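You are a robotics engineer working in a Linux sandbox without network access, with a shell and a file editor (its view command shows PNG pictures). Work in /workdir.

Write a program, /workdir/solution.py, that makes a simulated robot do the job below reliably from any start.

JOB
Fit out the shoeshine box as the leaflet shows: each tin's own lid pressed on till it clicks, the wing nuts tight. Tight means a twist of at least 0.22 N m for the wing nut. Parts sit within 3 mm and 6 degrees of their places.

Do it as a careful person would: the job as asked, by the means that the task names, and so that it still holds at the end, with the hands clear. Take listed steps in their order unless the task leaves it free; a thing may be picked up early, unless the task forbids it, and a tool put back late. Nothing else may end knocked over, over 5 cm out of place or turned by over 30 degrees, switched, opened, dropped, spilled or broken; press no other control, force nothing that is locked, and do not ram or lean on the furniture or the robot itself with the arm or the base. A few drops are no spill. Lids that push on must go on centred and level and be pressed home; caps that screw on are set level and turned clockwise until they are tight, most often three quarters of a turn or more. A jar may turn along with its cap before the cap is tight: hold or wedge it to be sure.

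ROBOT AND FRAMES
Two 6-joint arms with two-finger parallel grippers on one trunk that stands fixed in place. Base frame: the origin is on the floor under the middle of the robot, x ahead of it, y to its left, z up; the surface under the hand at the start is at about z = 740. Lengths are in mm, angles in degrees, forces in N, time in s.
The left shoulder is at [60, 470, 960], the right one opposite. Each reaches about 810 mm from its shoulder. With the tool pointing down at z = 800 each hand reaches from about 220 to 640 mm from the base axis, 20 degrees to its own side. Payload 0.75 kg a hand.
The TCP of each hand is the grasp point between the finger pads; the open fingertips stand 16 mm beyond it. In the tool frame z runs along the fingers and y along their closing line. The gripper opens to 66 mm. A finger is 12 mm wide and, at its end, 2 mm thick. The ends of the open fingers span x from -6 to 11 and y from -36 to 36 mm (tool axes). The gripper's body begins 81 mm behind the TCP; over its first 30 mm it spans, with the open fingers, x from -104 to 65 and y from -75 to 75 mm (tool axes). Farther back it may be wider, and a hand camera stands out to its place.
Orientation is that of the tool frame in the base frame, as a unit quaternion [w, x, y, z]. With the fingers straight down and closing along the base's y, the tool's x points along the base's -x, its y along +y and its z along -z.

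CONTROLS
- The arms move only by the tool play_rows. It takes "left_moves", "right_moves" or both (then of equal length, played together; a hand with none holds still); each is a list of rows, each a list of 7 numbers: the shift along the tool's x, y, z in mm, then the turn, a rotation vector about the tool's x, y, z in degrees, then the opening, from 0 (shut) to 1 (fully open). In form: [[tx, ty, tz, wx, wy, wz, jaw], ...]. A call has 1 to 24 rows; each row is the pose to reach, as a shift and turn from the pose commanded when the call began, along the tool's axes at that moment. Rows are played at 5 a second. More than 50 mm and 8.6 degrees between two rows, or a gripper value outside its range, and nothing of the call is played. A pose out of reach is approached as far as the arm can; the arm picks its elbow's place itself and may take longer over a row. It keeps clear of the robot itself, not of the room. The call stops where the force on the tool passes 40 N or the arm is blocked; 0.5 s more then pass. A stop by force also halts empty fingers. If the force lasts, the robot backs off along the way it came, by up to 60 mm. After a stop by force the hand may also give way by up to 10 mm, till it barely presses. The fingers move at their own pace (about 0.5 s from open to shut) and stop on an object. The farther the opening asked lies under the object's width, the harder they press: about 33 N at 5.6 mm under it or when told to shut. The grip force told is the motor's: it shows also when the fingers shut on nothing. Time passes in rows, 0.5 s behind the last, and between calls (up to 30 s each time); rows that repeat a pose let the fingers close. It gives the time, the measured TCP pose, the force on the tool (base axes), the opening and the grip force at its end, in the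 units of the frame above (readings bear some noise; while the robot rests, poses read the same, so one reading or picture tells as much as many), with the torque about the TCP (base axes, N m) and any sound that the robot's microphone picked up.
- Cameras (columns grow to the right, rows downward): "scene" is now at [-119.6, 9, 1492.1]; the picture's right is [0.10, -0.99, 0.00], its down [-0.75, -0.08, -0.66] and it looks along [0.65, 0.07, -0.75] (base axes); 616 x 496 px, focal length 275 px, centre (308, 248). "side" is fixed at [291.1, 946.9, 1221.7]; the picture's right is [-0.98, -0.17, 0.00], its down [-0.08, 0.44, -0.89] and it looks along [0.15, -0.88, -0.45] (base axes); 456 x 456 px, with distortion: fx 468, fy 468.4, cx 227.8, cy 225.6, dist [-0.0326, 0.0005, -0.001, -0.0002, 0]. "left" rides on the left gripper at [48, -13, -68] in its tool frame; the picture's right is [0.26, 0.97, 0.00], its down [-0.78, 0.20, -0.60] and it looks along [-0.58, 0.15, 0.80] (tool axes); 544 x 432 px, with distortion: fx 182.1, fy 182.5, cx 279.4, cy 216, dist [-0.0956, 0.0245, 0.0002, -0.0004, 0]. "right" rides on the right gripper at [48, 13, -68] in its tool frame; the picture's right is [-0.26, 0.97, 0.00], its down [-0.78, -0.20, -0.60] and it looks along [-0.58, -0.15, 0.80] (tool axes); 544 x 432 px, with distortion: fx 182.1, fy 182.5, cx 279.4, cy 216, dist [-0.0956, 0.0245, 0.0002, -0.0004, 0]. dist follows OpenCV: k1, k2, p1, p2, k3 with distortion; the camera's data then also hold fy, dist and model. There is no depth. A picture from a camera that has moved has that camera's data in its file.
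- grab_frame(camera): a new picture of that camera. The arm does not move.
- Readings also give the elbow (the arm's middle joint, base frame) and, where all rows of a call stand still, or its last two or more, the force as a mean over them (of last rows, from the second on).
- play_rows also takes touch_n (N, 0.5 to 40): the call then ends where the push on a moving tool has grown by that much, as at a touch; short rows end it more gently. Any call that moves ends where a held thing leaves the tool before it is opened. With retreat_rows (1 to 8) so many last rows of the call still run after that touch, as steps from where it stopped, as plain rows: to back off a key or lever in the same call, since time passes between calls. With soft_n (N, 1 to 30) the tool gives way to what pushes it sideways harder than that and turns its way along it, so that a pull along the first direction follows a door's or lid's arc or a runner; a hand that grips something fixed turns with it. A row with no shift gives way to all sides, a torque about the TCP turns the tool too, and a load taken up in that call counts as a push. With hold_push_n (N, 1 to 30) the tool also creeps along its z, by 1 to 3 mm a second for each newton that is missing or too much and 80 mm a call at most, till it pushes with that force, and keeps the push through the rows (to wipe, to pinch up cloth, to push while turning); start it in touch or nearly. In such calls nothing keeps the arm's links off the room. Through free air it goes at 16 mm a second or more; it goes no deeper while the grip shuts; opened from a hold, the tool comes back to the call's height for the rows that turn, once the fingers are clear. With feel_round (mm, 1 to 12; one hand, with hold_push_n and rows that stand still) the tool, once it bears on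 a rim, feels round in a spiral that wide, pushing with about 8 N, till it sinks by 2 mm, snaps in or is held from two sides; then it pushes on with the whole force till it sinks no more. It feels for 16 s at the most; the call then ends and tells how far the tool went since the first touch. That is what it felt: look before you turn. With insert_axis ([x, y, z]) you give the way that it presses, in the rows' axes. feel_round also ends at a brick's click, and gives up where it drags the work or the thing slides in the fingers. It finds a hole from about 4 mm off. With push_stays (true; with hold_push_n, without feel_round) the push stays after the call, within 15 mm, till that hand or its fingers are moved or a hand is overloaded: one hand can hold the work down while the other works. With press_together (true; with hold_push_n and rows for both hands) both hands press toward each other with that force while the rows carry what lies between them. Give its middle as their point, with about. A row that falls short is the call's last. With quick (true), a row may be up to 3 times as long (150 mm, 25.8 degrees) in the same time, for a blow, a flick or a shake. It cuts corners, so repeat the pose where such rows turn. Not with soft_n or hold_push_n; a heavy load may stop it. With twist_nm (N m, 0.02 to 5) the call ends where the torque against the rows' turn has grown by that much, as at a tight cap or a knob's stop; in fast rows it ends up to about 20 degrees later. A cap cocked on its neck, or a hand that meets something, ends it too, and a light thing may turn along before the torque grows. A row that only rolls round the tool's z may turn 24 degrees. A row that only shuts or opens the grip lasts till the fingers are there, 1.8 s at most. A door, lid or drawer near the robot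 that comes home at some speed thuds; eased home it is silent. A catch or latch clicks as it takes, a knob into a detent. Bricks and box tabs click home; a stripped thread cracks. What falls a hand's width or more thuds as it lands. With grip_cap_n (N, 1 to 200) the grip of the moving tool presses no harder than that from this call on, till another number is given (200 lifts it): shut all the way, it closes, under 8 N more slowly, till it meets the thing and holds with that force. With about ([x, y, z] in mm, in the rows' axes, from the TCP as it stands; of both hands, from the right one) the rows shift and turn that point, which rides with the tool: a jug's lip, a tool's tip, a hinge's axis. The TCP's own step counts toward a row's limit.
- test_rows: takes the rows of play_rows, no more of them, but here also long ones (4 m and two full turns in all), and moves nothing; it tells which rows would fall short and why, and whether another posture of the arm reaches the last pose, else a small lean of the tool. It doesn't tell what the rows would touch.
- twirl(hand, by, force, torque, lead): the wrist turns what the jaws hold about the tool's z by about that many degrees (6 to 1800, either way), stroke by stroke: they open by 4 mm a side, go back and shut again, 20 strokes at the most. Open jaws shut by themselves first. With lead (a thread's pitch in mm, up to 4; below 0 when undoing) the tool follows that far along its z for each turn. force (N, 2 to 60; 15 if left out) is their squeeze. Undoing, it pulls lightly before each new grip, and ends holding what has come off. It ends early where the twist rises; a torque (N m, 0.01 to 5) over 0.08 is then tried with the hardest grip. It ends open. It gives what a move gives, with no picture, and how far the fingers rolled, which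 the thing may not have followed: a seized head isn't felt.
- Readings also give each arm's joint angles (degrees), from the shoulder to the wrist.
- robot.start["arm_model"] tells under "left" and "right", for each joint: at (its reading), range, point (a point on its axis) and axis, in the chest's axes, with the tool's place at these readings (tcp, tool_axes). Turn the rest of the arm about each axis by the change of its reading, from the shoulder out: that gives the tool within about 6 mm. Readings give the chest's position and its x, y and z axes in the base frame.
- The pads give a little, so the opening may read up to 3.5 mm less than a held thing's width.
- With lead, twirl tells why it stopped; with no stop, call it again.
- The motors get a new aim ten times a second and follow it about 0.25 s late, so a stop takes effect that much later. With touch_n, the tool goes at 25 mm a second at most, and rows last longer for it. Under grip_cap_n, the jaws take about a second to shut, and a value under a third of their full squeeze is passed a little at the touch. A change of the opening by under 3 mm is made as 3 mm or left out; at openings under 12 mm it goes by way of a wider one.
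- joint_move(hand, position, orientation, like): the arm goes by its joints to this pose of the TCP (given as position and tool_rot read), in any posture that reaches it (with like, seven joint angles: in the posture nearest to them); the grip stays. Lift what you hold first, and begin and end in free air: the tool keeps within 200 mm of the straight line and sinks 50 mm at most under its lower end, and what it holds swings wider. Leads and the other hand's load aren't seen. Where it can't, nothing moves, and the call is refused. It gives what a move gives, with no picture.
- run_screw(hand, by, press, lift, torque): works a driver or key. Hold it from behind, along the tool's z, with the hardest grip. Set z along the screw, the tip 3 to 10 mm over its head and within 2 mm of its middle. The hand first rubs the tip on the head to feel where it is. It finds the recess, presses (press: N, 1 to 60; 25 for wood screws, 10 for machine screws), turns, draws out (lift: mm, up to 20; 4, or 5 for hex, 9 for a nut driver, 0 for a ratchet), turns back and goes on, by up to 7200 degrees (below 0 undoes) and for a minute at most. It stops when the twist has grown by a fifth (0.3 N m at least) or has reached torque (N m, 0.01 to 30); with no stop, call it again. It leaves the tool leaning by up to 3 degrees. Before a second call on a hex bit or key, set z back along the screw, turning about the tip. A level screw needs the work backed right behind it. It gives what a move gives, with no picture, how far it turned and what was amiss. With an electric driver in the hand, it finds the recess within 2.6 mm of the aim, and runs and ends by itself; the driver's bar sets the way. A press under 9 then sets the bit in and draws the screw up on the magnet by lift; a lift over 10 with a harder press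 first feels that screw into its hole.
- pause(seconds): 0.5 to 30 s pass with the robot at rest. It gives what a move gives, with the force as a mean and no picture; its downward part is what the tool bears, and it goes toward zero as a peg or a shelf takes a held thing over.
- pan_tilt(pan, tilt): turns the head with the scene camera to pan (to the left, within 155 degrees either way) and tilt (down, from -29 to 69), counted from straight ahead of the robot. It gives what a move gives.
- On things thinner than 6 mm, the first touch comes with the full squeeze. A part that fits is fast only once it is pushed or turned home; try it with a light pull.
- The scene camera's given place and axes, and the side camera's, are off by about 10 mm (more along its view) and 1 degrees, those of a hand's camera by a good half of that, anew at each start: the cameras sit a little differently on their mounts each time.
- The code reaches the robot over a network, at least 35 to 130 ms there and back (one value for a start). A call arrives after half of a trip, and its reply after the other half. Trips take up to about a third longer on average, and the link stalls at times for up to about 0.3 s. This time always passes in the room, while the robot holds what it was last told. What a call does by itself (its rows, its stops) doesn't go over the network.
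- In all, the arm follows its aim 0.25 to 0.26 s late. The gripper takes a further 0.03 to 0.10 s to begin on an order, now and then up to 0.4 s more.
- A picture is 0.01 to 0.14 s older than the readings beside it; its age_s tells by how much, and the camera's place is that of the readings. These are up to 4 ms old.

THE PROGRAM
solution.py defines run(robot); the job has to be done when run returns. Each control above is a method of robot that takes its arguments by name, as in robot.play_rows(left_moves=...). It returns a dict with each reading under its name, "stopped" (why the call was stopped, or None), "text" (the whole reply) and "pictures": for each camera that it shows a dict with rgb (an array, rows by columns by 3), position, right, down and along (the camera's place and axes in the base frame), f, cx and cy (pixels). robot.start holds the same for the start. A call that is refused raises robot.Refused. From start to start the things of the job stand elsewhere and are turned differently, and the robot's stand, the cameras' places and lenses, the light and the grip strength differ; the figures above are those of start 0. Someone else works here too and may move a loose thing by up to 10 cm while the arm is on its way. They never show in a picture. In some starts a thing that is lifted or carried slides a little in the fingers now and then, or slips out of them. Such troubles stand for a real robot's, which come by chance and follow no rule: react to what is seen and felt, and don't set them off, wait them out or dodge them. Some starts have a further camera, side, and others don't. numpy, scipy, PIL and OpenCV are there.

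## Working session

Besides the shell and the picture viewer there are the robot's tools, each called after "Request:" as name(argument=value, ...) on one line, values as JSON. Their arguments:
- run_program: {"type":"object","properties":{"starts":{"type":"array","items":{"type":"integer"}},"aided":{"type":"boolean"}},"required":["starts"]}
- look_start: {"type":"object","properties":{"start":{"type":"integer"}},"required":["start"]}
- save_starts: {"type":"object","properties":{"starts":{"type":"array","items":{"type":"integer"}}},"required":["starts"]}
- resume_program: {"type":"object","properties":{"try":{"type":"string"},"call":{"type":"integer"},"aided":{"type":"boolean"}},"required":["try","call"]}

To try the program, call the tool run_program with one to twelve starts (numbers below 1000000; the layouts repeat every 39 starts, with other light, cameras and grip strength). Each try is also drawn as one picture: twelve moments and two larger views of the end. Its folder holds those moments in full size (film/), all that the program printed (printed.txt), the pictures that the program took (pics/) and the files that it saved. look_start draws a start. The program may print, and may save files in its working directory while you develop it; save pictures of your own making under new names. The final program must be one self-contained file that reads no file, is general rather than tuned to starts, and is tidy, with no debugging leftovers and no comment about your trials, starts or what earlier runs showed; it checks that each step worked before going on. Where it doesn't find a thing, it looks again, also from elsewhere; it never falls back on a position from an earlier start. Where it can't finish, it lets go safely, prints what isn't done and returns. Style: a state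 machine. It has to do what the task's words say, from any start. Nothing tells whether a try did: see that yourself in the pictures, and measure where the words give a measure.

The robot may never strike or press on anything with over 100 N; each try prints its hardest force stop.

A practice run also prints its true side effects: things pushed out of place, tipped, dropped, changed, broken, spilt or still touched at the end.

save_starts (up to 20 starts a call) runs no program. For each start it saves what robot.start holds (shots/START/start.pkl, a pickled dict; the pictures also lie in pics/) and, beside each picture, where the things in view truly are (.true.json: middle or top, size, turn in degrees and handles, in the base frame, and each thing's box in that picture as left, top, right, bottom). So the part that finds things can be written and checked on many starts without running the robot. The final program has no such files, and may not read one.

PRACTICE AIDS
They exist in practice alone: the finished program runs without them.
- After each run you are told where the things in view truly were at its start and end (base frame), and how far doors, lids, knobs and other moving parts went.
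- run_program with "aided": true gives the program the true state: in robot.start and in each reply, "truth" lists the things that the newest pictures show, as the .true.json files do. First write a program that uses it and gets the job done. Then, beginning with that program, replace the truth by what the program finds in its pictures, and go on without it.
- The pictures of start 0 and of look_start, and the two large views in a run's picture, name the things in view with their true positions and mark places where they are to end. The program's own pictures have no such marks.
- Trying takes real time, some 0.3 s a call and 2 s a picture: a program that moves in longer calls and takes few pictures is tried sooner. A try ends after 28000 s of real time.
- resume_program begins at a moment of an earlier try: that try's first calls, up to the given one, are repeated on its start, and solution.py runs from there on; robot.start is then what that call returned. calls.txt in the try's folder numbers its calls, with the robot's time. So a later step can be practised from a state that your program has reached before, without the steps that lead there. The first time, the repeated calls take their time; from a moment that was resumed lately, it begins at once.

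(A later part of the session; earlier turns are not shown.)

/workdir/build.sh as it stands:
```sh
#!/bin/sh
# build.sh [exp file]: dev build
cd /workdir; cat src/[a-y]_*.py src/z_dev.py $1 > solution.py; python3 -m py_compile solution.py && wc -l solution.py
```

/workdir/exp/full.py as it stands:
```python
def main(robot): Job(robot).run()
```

```bash
cd /workdir && cat src/h_layout.py; grep -h "foot pad at" runs/069*/trace.txt runs/066*/trace.txt | cut -c1-170
```

```text
# ---------------------------------------------------------------- where the box and the parts are to go

FIXED_KINDS = ("table", "leaflet", "rack", "rest")
BOX_HALF = vec(153, 86)
STUD_HOLD, HOLD_Z, STUD_GRASP = vec(2.4, 0, 11), 135.0, Grasp(None, 5.8)
NUT_REACH, HAUL_REACHES, RELAY_COST = 562.0, (690, 715, 735), 5.0
Landing = collections.namedtuple("Landing", "cost T blockers")
Haul = collections.namedtuple("Haul", "near far pull goal")


def reach(arm, point):
    return norm((point - SHOULDER[arm.hand])[:2])


def cheapest(plans):
    return min(filter(None, plans), key=lambda plan: plan.cost, default=None)


def footprint(thing):
    """Points on a thing's edges, as far as they are low enough to be in the box's way."""
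    points = at(thing.T, thing.shape.probes)
    return points[points[:, 2] < TABLE_Z + STUD_Z]


def box_gap(T, points, end_margin=0.0):
    """How far points are from the box standing at T, seen from above."""
    over = abs(at(inv(T), points)[:, :2]) - BOX_HALF - vec(end_margin, 0)
    return float(np.linalg.norm(np.maximum(over, 0), axis=1).min())


def between(A, B, pace):
    """Poses after A up to B, about pace mm or a quarter as many degrees apart."""
    way, twist = B[:3, 3] - A[:3, 3], rotvec(A[:3, :3].T @ B[:3, :3])
    count = math.ceil(max(norm(way), 4 * norm(twist)) / pace + 1e-6)
    return [pose(A[:3, 3] + way * k / count, A[:3, :3] @ turn(twist * k / count)) for k in range(1, count + 1)]


class Layout:
    """Decides where the box is to stand, how it gets there, and by which hands and stops a part goes."""

    def __init__(self, cell, planner):
        self.cell, self.planner, self.arms = cell, planner, list(cell.arms.values())
        self.box, self.bar = cell.first("box"), cell.first("bar")

    def standing(self):
        """What stands or lies on the table beside the box."""
        return [t for t in self.cell.things if t.known and not t.parent and t.kind not in ("table", "box")]

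    def stud_ends(self, T):
        """For each arm the x, in the frame of the box at T, of the stud on its side."""
        return {arm: -SIDE[arm.hand] * STUD_X * np.sign(T[1, 0]) for arm in self.arms}

    def landings(self):
        """Poses for the box in which both hands reach into it and work its nuts from above, the best first."""
        across = 90 if abs(wrap(yaw_of(self.box.T) - 90)) < 55 else -90
        places = [flat(x, y, TABLE_Z, across + swing) for x in range(420, 520, 10) for y in range(-60, 90, 10)
                  for swing in range(-20, 26, 5)]
        shorts = [t for t in self.standing() if t.kind == "short"]
        prints, found = {thing: footprint(thing) for thing in self.standing()}, []
        for T in [self.box.T] + places:
            reaches = [reach(arm, at(T, (x, 0, 0))) for arm, x in self.stud_ends(T).items()]
            if max(reaches) > NUT_REACH + 6 * (T is self.box.T):
                continue
            cost = sum((max(0.0, r - 510) / 30) ** 2 for r in reaches) + (wrap(yaw_of(T) - 90, 180) / 15) ** 2
            cost += ((T[1, 3] - 5) / 50) ** 2 + (max(0.0, T[0, 3] - 440) / (25 if across > 0 else 45)) ** 2
            if len(shorts) == 2:
                arm = min(self.arms, key=lambda arm: reach(arm, shorts[0].T[:3, 3]))
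                wrist = at(T, (-CROSS_X * np.sign(self.stud_ends(T)[arm]), 150 * np.sign(T[1, 0]), 0))
                cost += min(14.0, (max(0.0, reach(arm, wrist) - 545) / 16) ** 2)
            blockers = []
            for thing, points in prints.items():
                gap = box_gap(T, points, 8 * (thing.kind in ROUND_KINDS))
                if thing.kind in FIXED_KINDS or thing.kind in DIVIDERS:
                    cost += 99 * (gap < 10) + (thing.kind == "long") * (max(0.0, 90 - gap) / 14) ** 2
                elif thing is self.bar:
                    if gap < 12 or box_gap(T, at(thing.T, corners((-25, 25), (-27, 27), [0]))) < 31:
                        blockers.append(thing)
                elif gap < 24:
                    blockers.append(thing)
            cost += 3.0 * (T is not self.box.T) + sum({"bar": 5.0, "pad": 8.0}.get(t.kind, 1.5) for t in blockers)
            if cost < 60:
                found.append(Landing(cost, T, blockers))
        return sorted(found, key=lambda landing: landing.cost)

    @staticmethod
    def stud_tool(arm, T, x, lean):
        """The tool's pose when it pinches the stud at x of the box at T, pointing away from its shoulder."""
        away = T[:3, :3].T @ (at(T, (x, 0, 0)) - SHOULDER[arm.hand])
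        return T @ pose((x, 0, HOLD_Z), leaning(math.degrees(math.atan2(away[1], away[0])), lean)) @ pose(-STUD_HOLD)

    def stud_path(self, arm, x, poses, leans):
        """Readings that keep a hand on a stud through these poses of the box; None if it can't."""
        path = [arm.joints(self.stud_tool(arm, T, x, lean)) for T, lean in zip(poses, leans)]
        return None if any(q is None for q in path) else path

    def stud_leans(self, arm, x, poses, firsts=range(0, 65, 5)):
        """How a hand on a stud is to lean through these poses of the box, as steadily as it can."""
        best, least = None, math.inf
        for first, last in itertools.product(firsts, range(0, 65, 5)):
            cost, leans = ((first - last) / 8) ** 2 + (first / 30) ** 2, np.linspace(first, last, len(poses))
            above = [raised(poses[0], 40)] if len(firsts) > 1 else [poses[0]]
            path = cost < least and self.stud_path(arm, x, above + poses, np.r_[first, leans])
            if path and (cost := cost + 3 * max(map(strain, path))) < least:
                best, least = leans, cost
        if best is None:
            raise Trouble(f"the {arm.hand} hand can't follow the box")
        return best

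    def touched(self, poses, margin):
        """The things that the box would come too near in these poses."""
        return [t for t in self.standing() if any(gap_between(self.box.shape, T, t.shape, t.T, margin) < margin for T in poses)]

    def haul(self, goal):
        """The box's way to goal. If its far stud is hard to reach, its near end is lifted and drawn in first."""
        start, ends = self.box.T, self.stud_ends(goal)
        near, far = sorted(self.arms, key=lambda arm: at(start, (ends[arm], 0, 0))[0])
        inward, heel = start[:3, 0] * np.sign(ends[near]), pose((BOX_HALF[0] * np.sign(ends[far]), 0, 0))
        for most, tilt in itertools.product(HAUL_REACHES, (5, 8, 11, 14)):
            draw = next(d for d in range(0, 400, 10) if reach(far, at(start, (ends[far], 0, 0)) + inward * d) < most
                        or at(start, (ends[near], 0, 0))[0] + inward[0] * d < 250)
            tipped = start @ heel @ pose(R=ry(tilt * np.sign(ends[far]))) @ inv(heel)
            pull = [start] + (between(start, tipped, 8) + between(tipped, shifted(tipped, inward * draw), 12) if draw else [])
            if not draw or not self.touched(pull[1:], 5) or most == HAUL_REACHES[-1] and not self.touched(pull[len(pull) // 3:], 7):
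                break
        return Haul((near, ends[near]), (far, ends[far]), pull, goal)

    def carry(self, start, goal):
        """The box's poses from start to goal, lifted no higher than it takes to clear what is in between."""
        for lift in (10, 32, 55, 85, 115):
            up = flat(*start[:2, 3], max(TABLE_Z + lift, start[2, 3]), yaw_of(start))
            across = between(up, raised(goal, lift), 12)
            if not self.touched(across, 9):
                break
        down = between(across[-1], raised(goal, 8), 10) + between(raised(goal, 8), goal, 3)
        return between(start, up, 6) + across + down

    def spots(self, thing, keep_out):
        """Free places (x, y, z, yaw) on the table with their costs, outside the box's poses keep_out."""
        length, width = thing.shape.high[:2]
        radius = width if thing.kind in ("bar", "pad") else length
        yaws = range(0, 180, 10) if radius < length else [0]
        spots = np.array(list(itertools.product(range(260, 720, 15), range(-570, 571, 15), [TABLE_Z], yaws)))
        along = np.linspace(radius - length, length - radius, 1 + int((length - radius) / 15))[:, None, None]
        points = spots[:, :3] + along * np.column_stack([np.cos(np.radians(spots[:, 3])), np.sin(np.radians(spots[:, 3])), 0 * spots[:, 3]])
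        gaps = np.where((abs(at(inv(self.cell.first("table").T), points)[..., :2]) < TABLE_HALF - radius - 8).all(2), 60.0, 0)
        for shape, T in [(t.shape, t.T) for t in self.standing() if t is not thing] + [(self.box.shape, T) for T in keep_out]:
            over = abs(at(inv(T), points) - shape.middle)[..., :2] - (shape.high - shape.middle)[:2]
            gaps = np.minimum(gaps, np.linalg.norm(np.maximum(over, 0), axis=2) - radius - 14 * (shape is self.box.shape))
        free = gaps.min(0) > 16
        return spots[free], ((60 - gaps.min(0)[free]) / 25) ** 2

    @staticmethod
    def few(spots, costs, count):
        """Goals at the cheapest few of some places, well apart."""
        chosen = []
        for spot in spots[np.argsort(costs)[:2000]]:
            if len(chosen) < count and all(norm(spot - other) > 40 for other in chosen):
                chosen.append(spot)
        return [Goal(None, flat(*spot)) for spot in chosen]

    @staticmethod
    def stretch(arm, spots, origin=None):
        """The cost of places far out in an arm's reach, or too near for a hand that leans to reach origin."""
        far = np.linalg.norm(spots[:, :2] - SHOULDER[arm.hand][:2], axis=1)
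        least = 300 if origin is None or reach(arm, origin) < 650 else reach(arm, origin) - 110
        return (np.maximum(far - 540, 0) / 50) ** 2 + (np.maximum(least - far, 0) / 30) ** 2

    def direct(self, thing, goal, bound=25.0):
        return cheapest(self.planner.choose(arm, thing, goal, bound) for arm in self.arms)

    def aside(self, thing, keep_out, shunned=None):
        """A plan to stand a thing out of the box's way, and well away from shunned; failing that, to pick it up if it has fallen."""
        spots, costs = self.spots(thing, keep_out)
        costs = costs + np.linalg.norm(spots[:, :3] - thing.T[:3, 3], axis=1) / 120
        if shunned:
            costs += np.maximum(220 - np.linalg.norm(spots[:, :3] - shunned.T[:3, 3], axis=1), 0) / 25
        plans = []
        for arm in self.arms:
            if thing.kind not in DIVIDERS and self.planner.choose(arm, thing):
                for goal in self.few(spots, costs + self.stretch(arm, spots, thing.T[:3, 3]), 6):
                    plans.append(self.planner.choose(arm, thing, goal))
                    if plans[-1] and plans[-1].cost < 4:
                        break
        return cheapest(plans) or (self.direct(thing, None) if thing.fallen else None)

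    def make_way(self, thing, goal):
        """For a thing that no hand gets to its goal: the neighbour, or else the thing, to move first, with its plan."""
        others = [t for t in self.standing() if t is not thing and t.kind in GRASPS and t.kind not in DIVIDERS]
        for other in sorted(others, key=lambda t: gap_between(t.shape, t.T, thing.shape, thing.T, 300))[:4]:
            with other.imagined(None, None):
                helps = self.route(thing, goal)
            if helps and (plan := self.aside(other, [self.box.T], thing)):
                return other, plan
        return thing, self.aside(thing, [self.box.T], thing)

    def ways_in(self, thing):
        """Free shifts for a thing that is too far out, or hemmed in; first those after which it is easiest to take."""
        others, table = [t for t in self.standing() + [self.box] if t is not thing and t.known], self.cell.first("table")

        def gap(T):
            return min(gap_between(thing.shape, T, t.shape, t.T, 12) for t in others)

        found, bounds = [], np.maximum(TABLE_HALF - 30, abs((inv(table.T) @ thing.T)[:2, 3]) + 3)
        for way in [rz(heading) @ self.box.T[:3, 0] * length for heading in range(0, 360, 30) for length in (15, 40, 75)]:
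            end = shifted(thing.T, way)
            if (abs((inv(table.T) @ end)[:2, 3]) < bounds).all() and min(map(gap, between(thing.T, end, 20))) > gap(thing.T) - 1:
                arm = min(self.arms, key=lambda arm: reach(arm, end[:3, 3]))
                with thing.imagined(None, end):
                    plan = self.planner.choose(arm, thing)
                found.append(((plan.cost if plan else 30) + reach(arm, end[:3, 3]) / 40 + norm(way) / 60 - gap(end) / 4, way))
        return [way for _, way in sorted(found, key=lambda entry: entry[0])]

    def put_away(self, arm, goals):
        """A plan to bring the held thing to the first of some goals that the hand gets it to, or else onto a free spot."""
        thing, held = arm.held, arm.grasp._replace(tool=inv(arm.held.local))
        if thing.kind == "short":
            goals = goals + self.free_slots()
        elif thing.kind != "long":
            spots, costs = self.spots(thing, [self.box.T] * self.box.known)
            goals = goals + self.few(spots, costs + np.linalg.norm(spots[:, :2] - thing.T[:2, 3], axis=1) / 120 + self.stretch(arm, spots), 12)
        return next((Plan(place.cost, arm, arm.grasp, None, place, goal) for goal in goals
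                     if (place := self.planner.placing(arm, thing, held, goal))), None)

    def free_slots(self):
        taken = [t.T for t in self.cell.things if t.kind == "short" and t.known and t.parent is self.box]
        slots = [Goal(self.box, flat(x, 0, DECK_Z, 90)) for x in (-CROSS_X, CROSS_X) if self.box.known]
        return [slot for slot in slots if all(norm((slot.T - T)[:3, 3]) > 30 for T in taken)]

    def stops(self, thing, giver, taker):
        """Places where one hand may leave a thing for another, or for itself to take it anew."""
        if thing.kind == "short":
            return self.free_slots()
        if thing.kind in ("long", "bar"):
            return []
        spots, costs = self.spots(thing, [self.box.T])
        if self.bar.known and (thing.kind == "nut" or not self.bar.parent and thing.kind in ("tin", "lid", "bottle")):
            on_bar = at(self.bar.T, [(x, 0, BAR_HEIGHT) for x in (-100, -85, -70, -20, 0, 20, 70, 85, 100)])
            spots, costs = np.vstack([spots, np.pad(on_bar, ((0, 0), (0, 1)))]), np.r_[costs, np.ones(len(on_bar))]
        if thing.kind == "nut":
            costs += 30 * (np.linalg.norm(spots[:, :2] - SHOULDER[taker.hand][:2], axis=1) > NUT_REACH)
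        return self.few(spots, costs + self.stretch(giver, spots, thing.T[:3, 3]) + self.stretch(taker, spots), 6)

    def route(self, thing, goal):
        """The plan for a thing's next leg: straight to its goal, or to a stop if that makes both ends much easier."""
        best = None if thing.fallen and goal.grasps else self.direct(thing, goal)
        if thing.fallen:
            return best or self.aside(thing, [self.box.T])
        least = best.cost if best else 40.0
        if least < RELAY_COST + (10 if thing.kind == "short" else 1):
            return best
        picks = {arm: self.planner.choose(arm, thing) for arm in self.arms}
        places = {arm: min((grasp.cost + stance.cost for grasp in goal.grasps or GRASPS[thing.kind]
                            if (stance := self.planner.placing(arm, thing, grasp, goal, least - RELAY_COST - grasp.cost))),
                           default=math.inf) for arm in self.arms}
        pairs = [(picks[giver].cost + places[taker] + RELAY_COST, giver, taker)
                 for giver in self.arms for taker in self.arms if picks[giver]]
        for floor, giver, taker in sorted(pairs, key=lambda pair: pair[0]):
            for stop in self.stops(thing, giver, taker) if floor < least - 1 else ():
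                first = floor < least - 2 and self.planner.choose(giver, thing, stop, least - RELAY_COST - places[taker])
                if first:
                    with thing.imagined(None, stop.T @ first.place.twin):
                        second = self.planner.choose(taker, thing, goal, least - RELAY_COST - first.cost)
                    if second:
                        best, least = first, first.cost + second.cost + RELAY_COST
        return best
== [986-986] t1641 cpu0 PLAN -> APPROACH foot pad at (663.4 -314.0 736.4) -> box right cost 4.3 lean 40 drop 0
== [875-875] t1358 cpu0 PLAN -> APPROACH foot pad at (444.8 -377.9 747.4) -> box right cost 5.4 lean 25 drop 0
== [1010-1010] t1640 cpu1 PLAN -> APPROACH foot pad at (387.4 -410.2 743.5) -> box right cost 7.2 lean 35 drop 0
== [979-979] t1681 cpu0 PLAN -> APPROACH foot pad at (458.2 -402.6 747.0) -> box right cost 3.2 lean 20 drop 0
== [949-949] t1475 cpu0 PLAN -> APPROACH foot pad at (347.8 -330.2 739.1) -> box right cost 2.7 lean 25 drop 0
== [964-964] t1458 cpu0 PLAN -> APPROACH foot pad at (609.1 -483.5 743.6) -> box right cost 2.9 lean 30 drop 0
== [948-948] t1504 cpu0 PLAN -> APPROACH foot pad at (460.7 -429.5 737.2) -> box right cost 3.7 lean 30 drop 0
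== [961-961] t1617 cpu9 PLAN -> APPROACH foot pad at (716.2 -415.4 739.7) -> (275.0 45.0 740.0) right cost 11.6 lean 24 drop 0
== [983-983] t1663 cpu1 PLAN -> APPROACH foot pad at (274.5 44.3 739.2) -> box left cost 1.4 lean 15 drop 0
== [977-977] t1509 cpu0 PLAN -> APPROACH foot pad at (341.8 -431.2 742.9) -> box right cost 5.4 lean 35 drop 0
== [908-908] t1450 cpu2 PLAN -> APPROACH foot pad at (393.9 -460.7 741.7) -> box right cost 7.0 lean 12 drop 0
== [1080-1080] t1603 cpu0 PLAN -> APPROACH foot pad at (487.6 -454.6 739.5) -> box right cost 5.9 lean 35 drop 0
== [961-961] t1491 cpu0 PLAN -> APPROACH foot pad at (487.8 -383.8 747.7) -> box right cost 4.5 lean 25 drop 0
== [923-923] t1430 cpu0 PLAN -> APPROACH foot pad at (458.4 -381.2 747.8) -> box right cost 2.8 lean 25 drop 0
== [920-920] t1408 cpu0 PLAN -> APPROACH foot pad at (456.3 -390.2 747.7) -> box right cost 3.8 lean 30 drop 0
== [948-948] t1412 cpu2 PLAN -> APPROACH foot pad at (396.8 -353.1 747.0) -> box right cost 9.2 lean 30 drop 0
== [934-934] t1471 cpu0 PLAN -> APPROACH foot pad at (379.0 -444.9 738.5) -> box right cost 5.1 lean 35 drop 0
== [903-903] t1353 cpu2 PLAN -> APPROACH foot pad at (349.2 -435.4 748.1) -> box right cost 6.4 lean 9 drop 0
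== [968-968] t1518 cpu7 PLAN -> APPROACH foot pad at (260.5 -310.5 736.6) -> (260.0 -45.0 740.0) right cost 3.7 lean 0 drop 0
== [988-988] t1552 cpu1 PLAN -> APPROACH foot pad at (262.7 -42.3 737.4) -> box left cost 2.2 lean 5 drop 0
== [923-923] t1410 cpu0 PLAN -> APPROACH foot pad at (593.7 -481.3 741.4) -> box right cost 4.0 lean 20 drop 0
== [970-970] t1470 cpu10 PLAN -> APPROACH foot pad at (722.1 -364.3 740.0) -> (605.0 -555.0 740.0) right cost 22.3 lean 23 drop 0
== [1005-1005] t1594 cpu11 PLAN -> APPROACH foot pad at (634.6 -301.1 742.0) -> (425.0 -540.0 740.0) right cost 18.0 lean 29 drop 0
== [1025-1025] t1634 cpu1 PLAN -> APPROACH foot pad at (423.4 -536.5 740.3) -> box right cost 6.4 lean 25 drop 0
== [925-925] t1478 cpu0 PLAN -> APPROACH foot pad at (409.0 -433.1 739.0) -> box right cost 4.5 lean 35 drop 0
```

```bash
cd /workdir && cat src/z_dev.py | cut -c1-220; rm -rf src_bak19; cp -r src src_bak19; ./build.sh "exp/dbg.py exp/full.py"
```

```text
# ================================================================ DEV ONLY
import pickle, time, traceback, os, glob, sys
LOG = []
np.set_printoptions(precision=2, suppress=True, linewidth=200)
def _strip(o):
    o = dict(o)
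    if 'pictures' in o: o['pictures'] = {k: {a: b for a, b in v.items() if a != 'rgb'} for k, v in o['pictures'].items() if k != 'side'}
    return o
class Rec:
    def __init__(s, r):
        s._r = r; s.start = dict(r.start); s.Refused = r.Refused; LOG.append(('start', {}, _strip(r.start))); s.seen = {}; s.last_truth = []; s.clock = 0; s.note(r.start)
    def note(s, o):
        if o.get('truth'): s.last_truth = o['truth']
        if 'clock' in o: s.clock = o['clock']
    def __getattr__(s, n):
        f = getattr(s._r, n)
        def g(**k):
            o = f(**k); LOG.append((n, k, _strip(o))); s.note(o)
            extra = [l for l in o['text'].split('\n') if l and not l.startswith(('clock', 'left_', 'right_', 'chest', 'head pan', 'left joints allow', 'right joints allow', 'taken', 'stops so far'))]
            if o.get('stopped') or extra: say('   !!', n, o.get('stopped'), extra)
            return o
        return g
BASE = [0]
TRACE = []
def note(*a):
    if not TRACE: TRACE.append(open('trace.txt', 'w'))
    _print(*a, file=TRACE[0], flush=True)
_print = print
def print(*a, **k):
    _print('[%d]' % (BASE[0] + len(LOG) - 1), *a, **k); note('>>>', *a)
def say(*a): note('[%d]' % (BASE[0] + len(LOG) - 1), *a)
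class _P(pickle.Pickler):
    def persistent_id(s, o):
        if o is Shove or o is Stance or o is Plan or o is Haul or o is Landing: return 'class ' + o.__name__
        if isinstance(o, State): return 'state ' + o.name
        if isinstance(o, Rec): return 'robot'
        if isinstance(o, type) and globals().get(o.__name__) is o and o.__module__ == __name__: return 'class ' + o.__name__
        if isinstance(o, Shape):
            for k, v in SHAPES.items():
                if v is o: return 'shape ' + k
class _U(pickle.Unpickler):
    def persistent_load(s, i):
        return s.robot if i == 'robot' else State[i[6:]] if i.startswith('state') else globals()[i[6:]] if i.startswith('class') else SHAPES[i[6:]]
def keep(state, label=''):
    n = BASE[0] + len(LOG) - 1
    with open('ck_%04d.pkl' % n, 'wb') as f: _P(f).dump(state)
    if label: say('checkpoint', label)
def restore(robot, tryname, n):
    BASE[0] = n
    u = _U(open('/workdir/runs/%s/ck_%04d.pkl' % (tryname, n), 'rb')); u.robot = robot
    return u.load()
def run(robot):
    t = time.time(); c = time.process_time()
    try: main(Rec(robot))
    except BaseException: traceback.print_exc(file=sys.stdout)
    finally:
        print('calls', len(LOG), 'real %.0f cpu %.0f' % (time.time() - t, time.process_time() - c))
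        pickle.dump(LOG, open('log.pkl', 'wb')); pickle.dump((BASE[0], ITEMS), open('items.pkl', 'wb'))
def kind_of(n):
    for w in ('box', 'long', 'short', 'lid', 'tin', 'bottle', 'dauber', 'bar', 'pad', 'nut'):
        if w in n: return w
def tpose(t): return flat(t['centre'][0], t['centre'][1], t['foot_top_z'][0], t['yaw'])
ITEMS = []
_measure = Cell.measure
def _logged(self, view, thing, *a, **k):
    fr = thing.frame().seen_from(view.frame())
    item = dict(call=view.call, name=thing.name, kind=thing.kind, T0=fr.T, spread=self.filter.spread(fr), cam=view.frame().T, held=isinstance(thing.parent, Arm),
                arm=view.arm and (view.arm.width, inv(view.frame().T) @ view.arm.T), others=[(t.kind, inv(view.frame().T) @ t.T) for t in self.things if t.known and t is not thing])
    f = _measure(self, view, thing, *a, **k)
    item.update(T=f and f.T, score=f and f.score); ITEMS.append(item)
    return f
Cell.measure = _logged
_picture = Cell.picture
def _numbered(self, *a, **k):
    v = _picture(self, *a, **k); v.call = BASE[0] + len(LOG) - 1; return v
Cell.picture = _numbered
3479 solution.py
```

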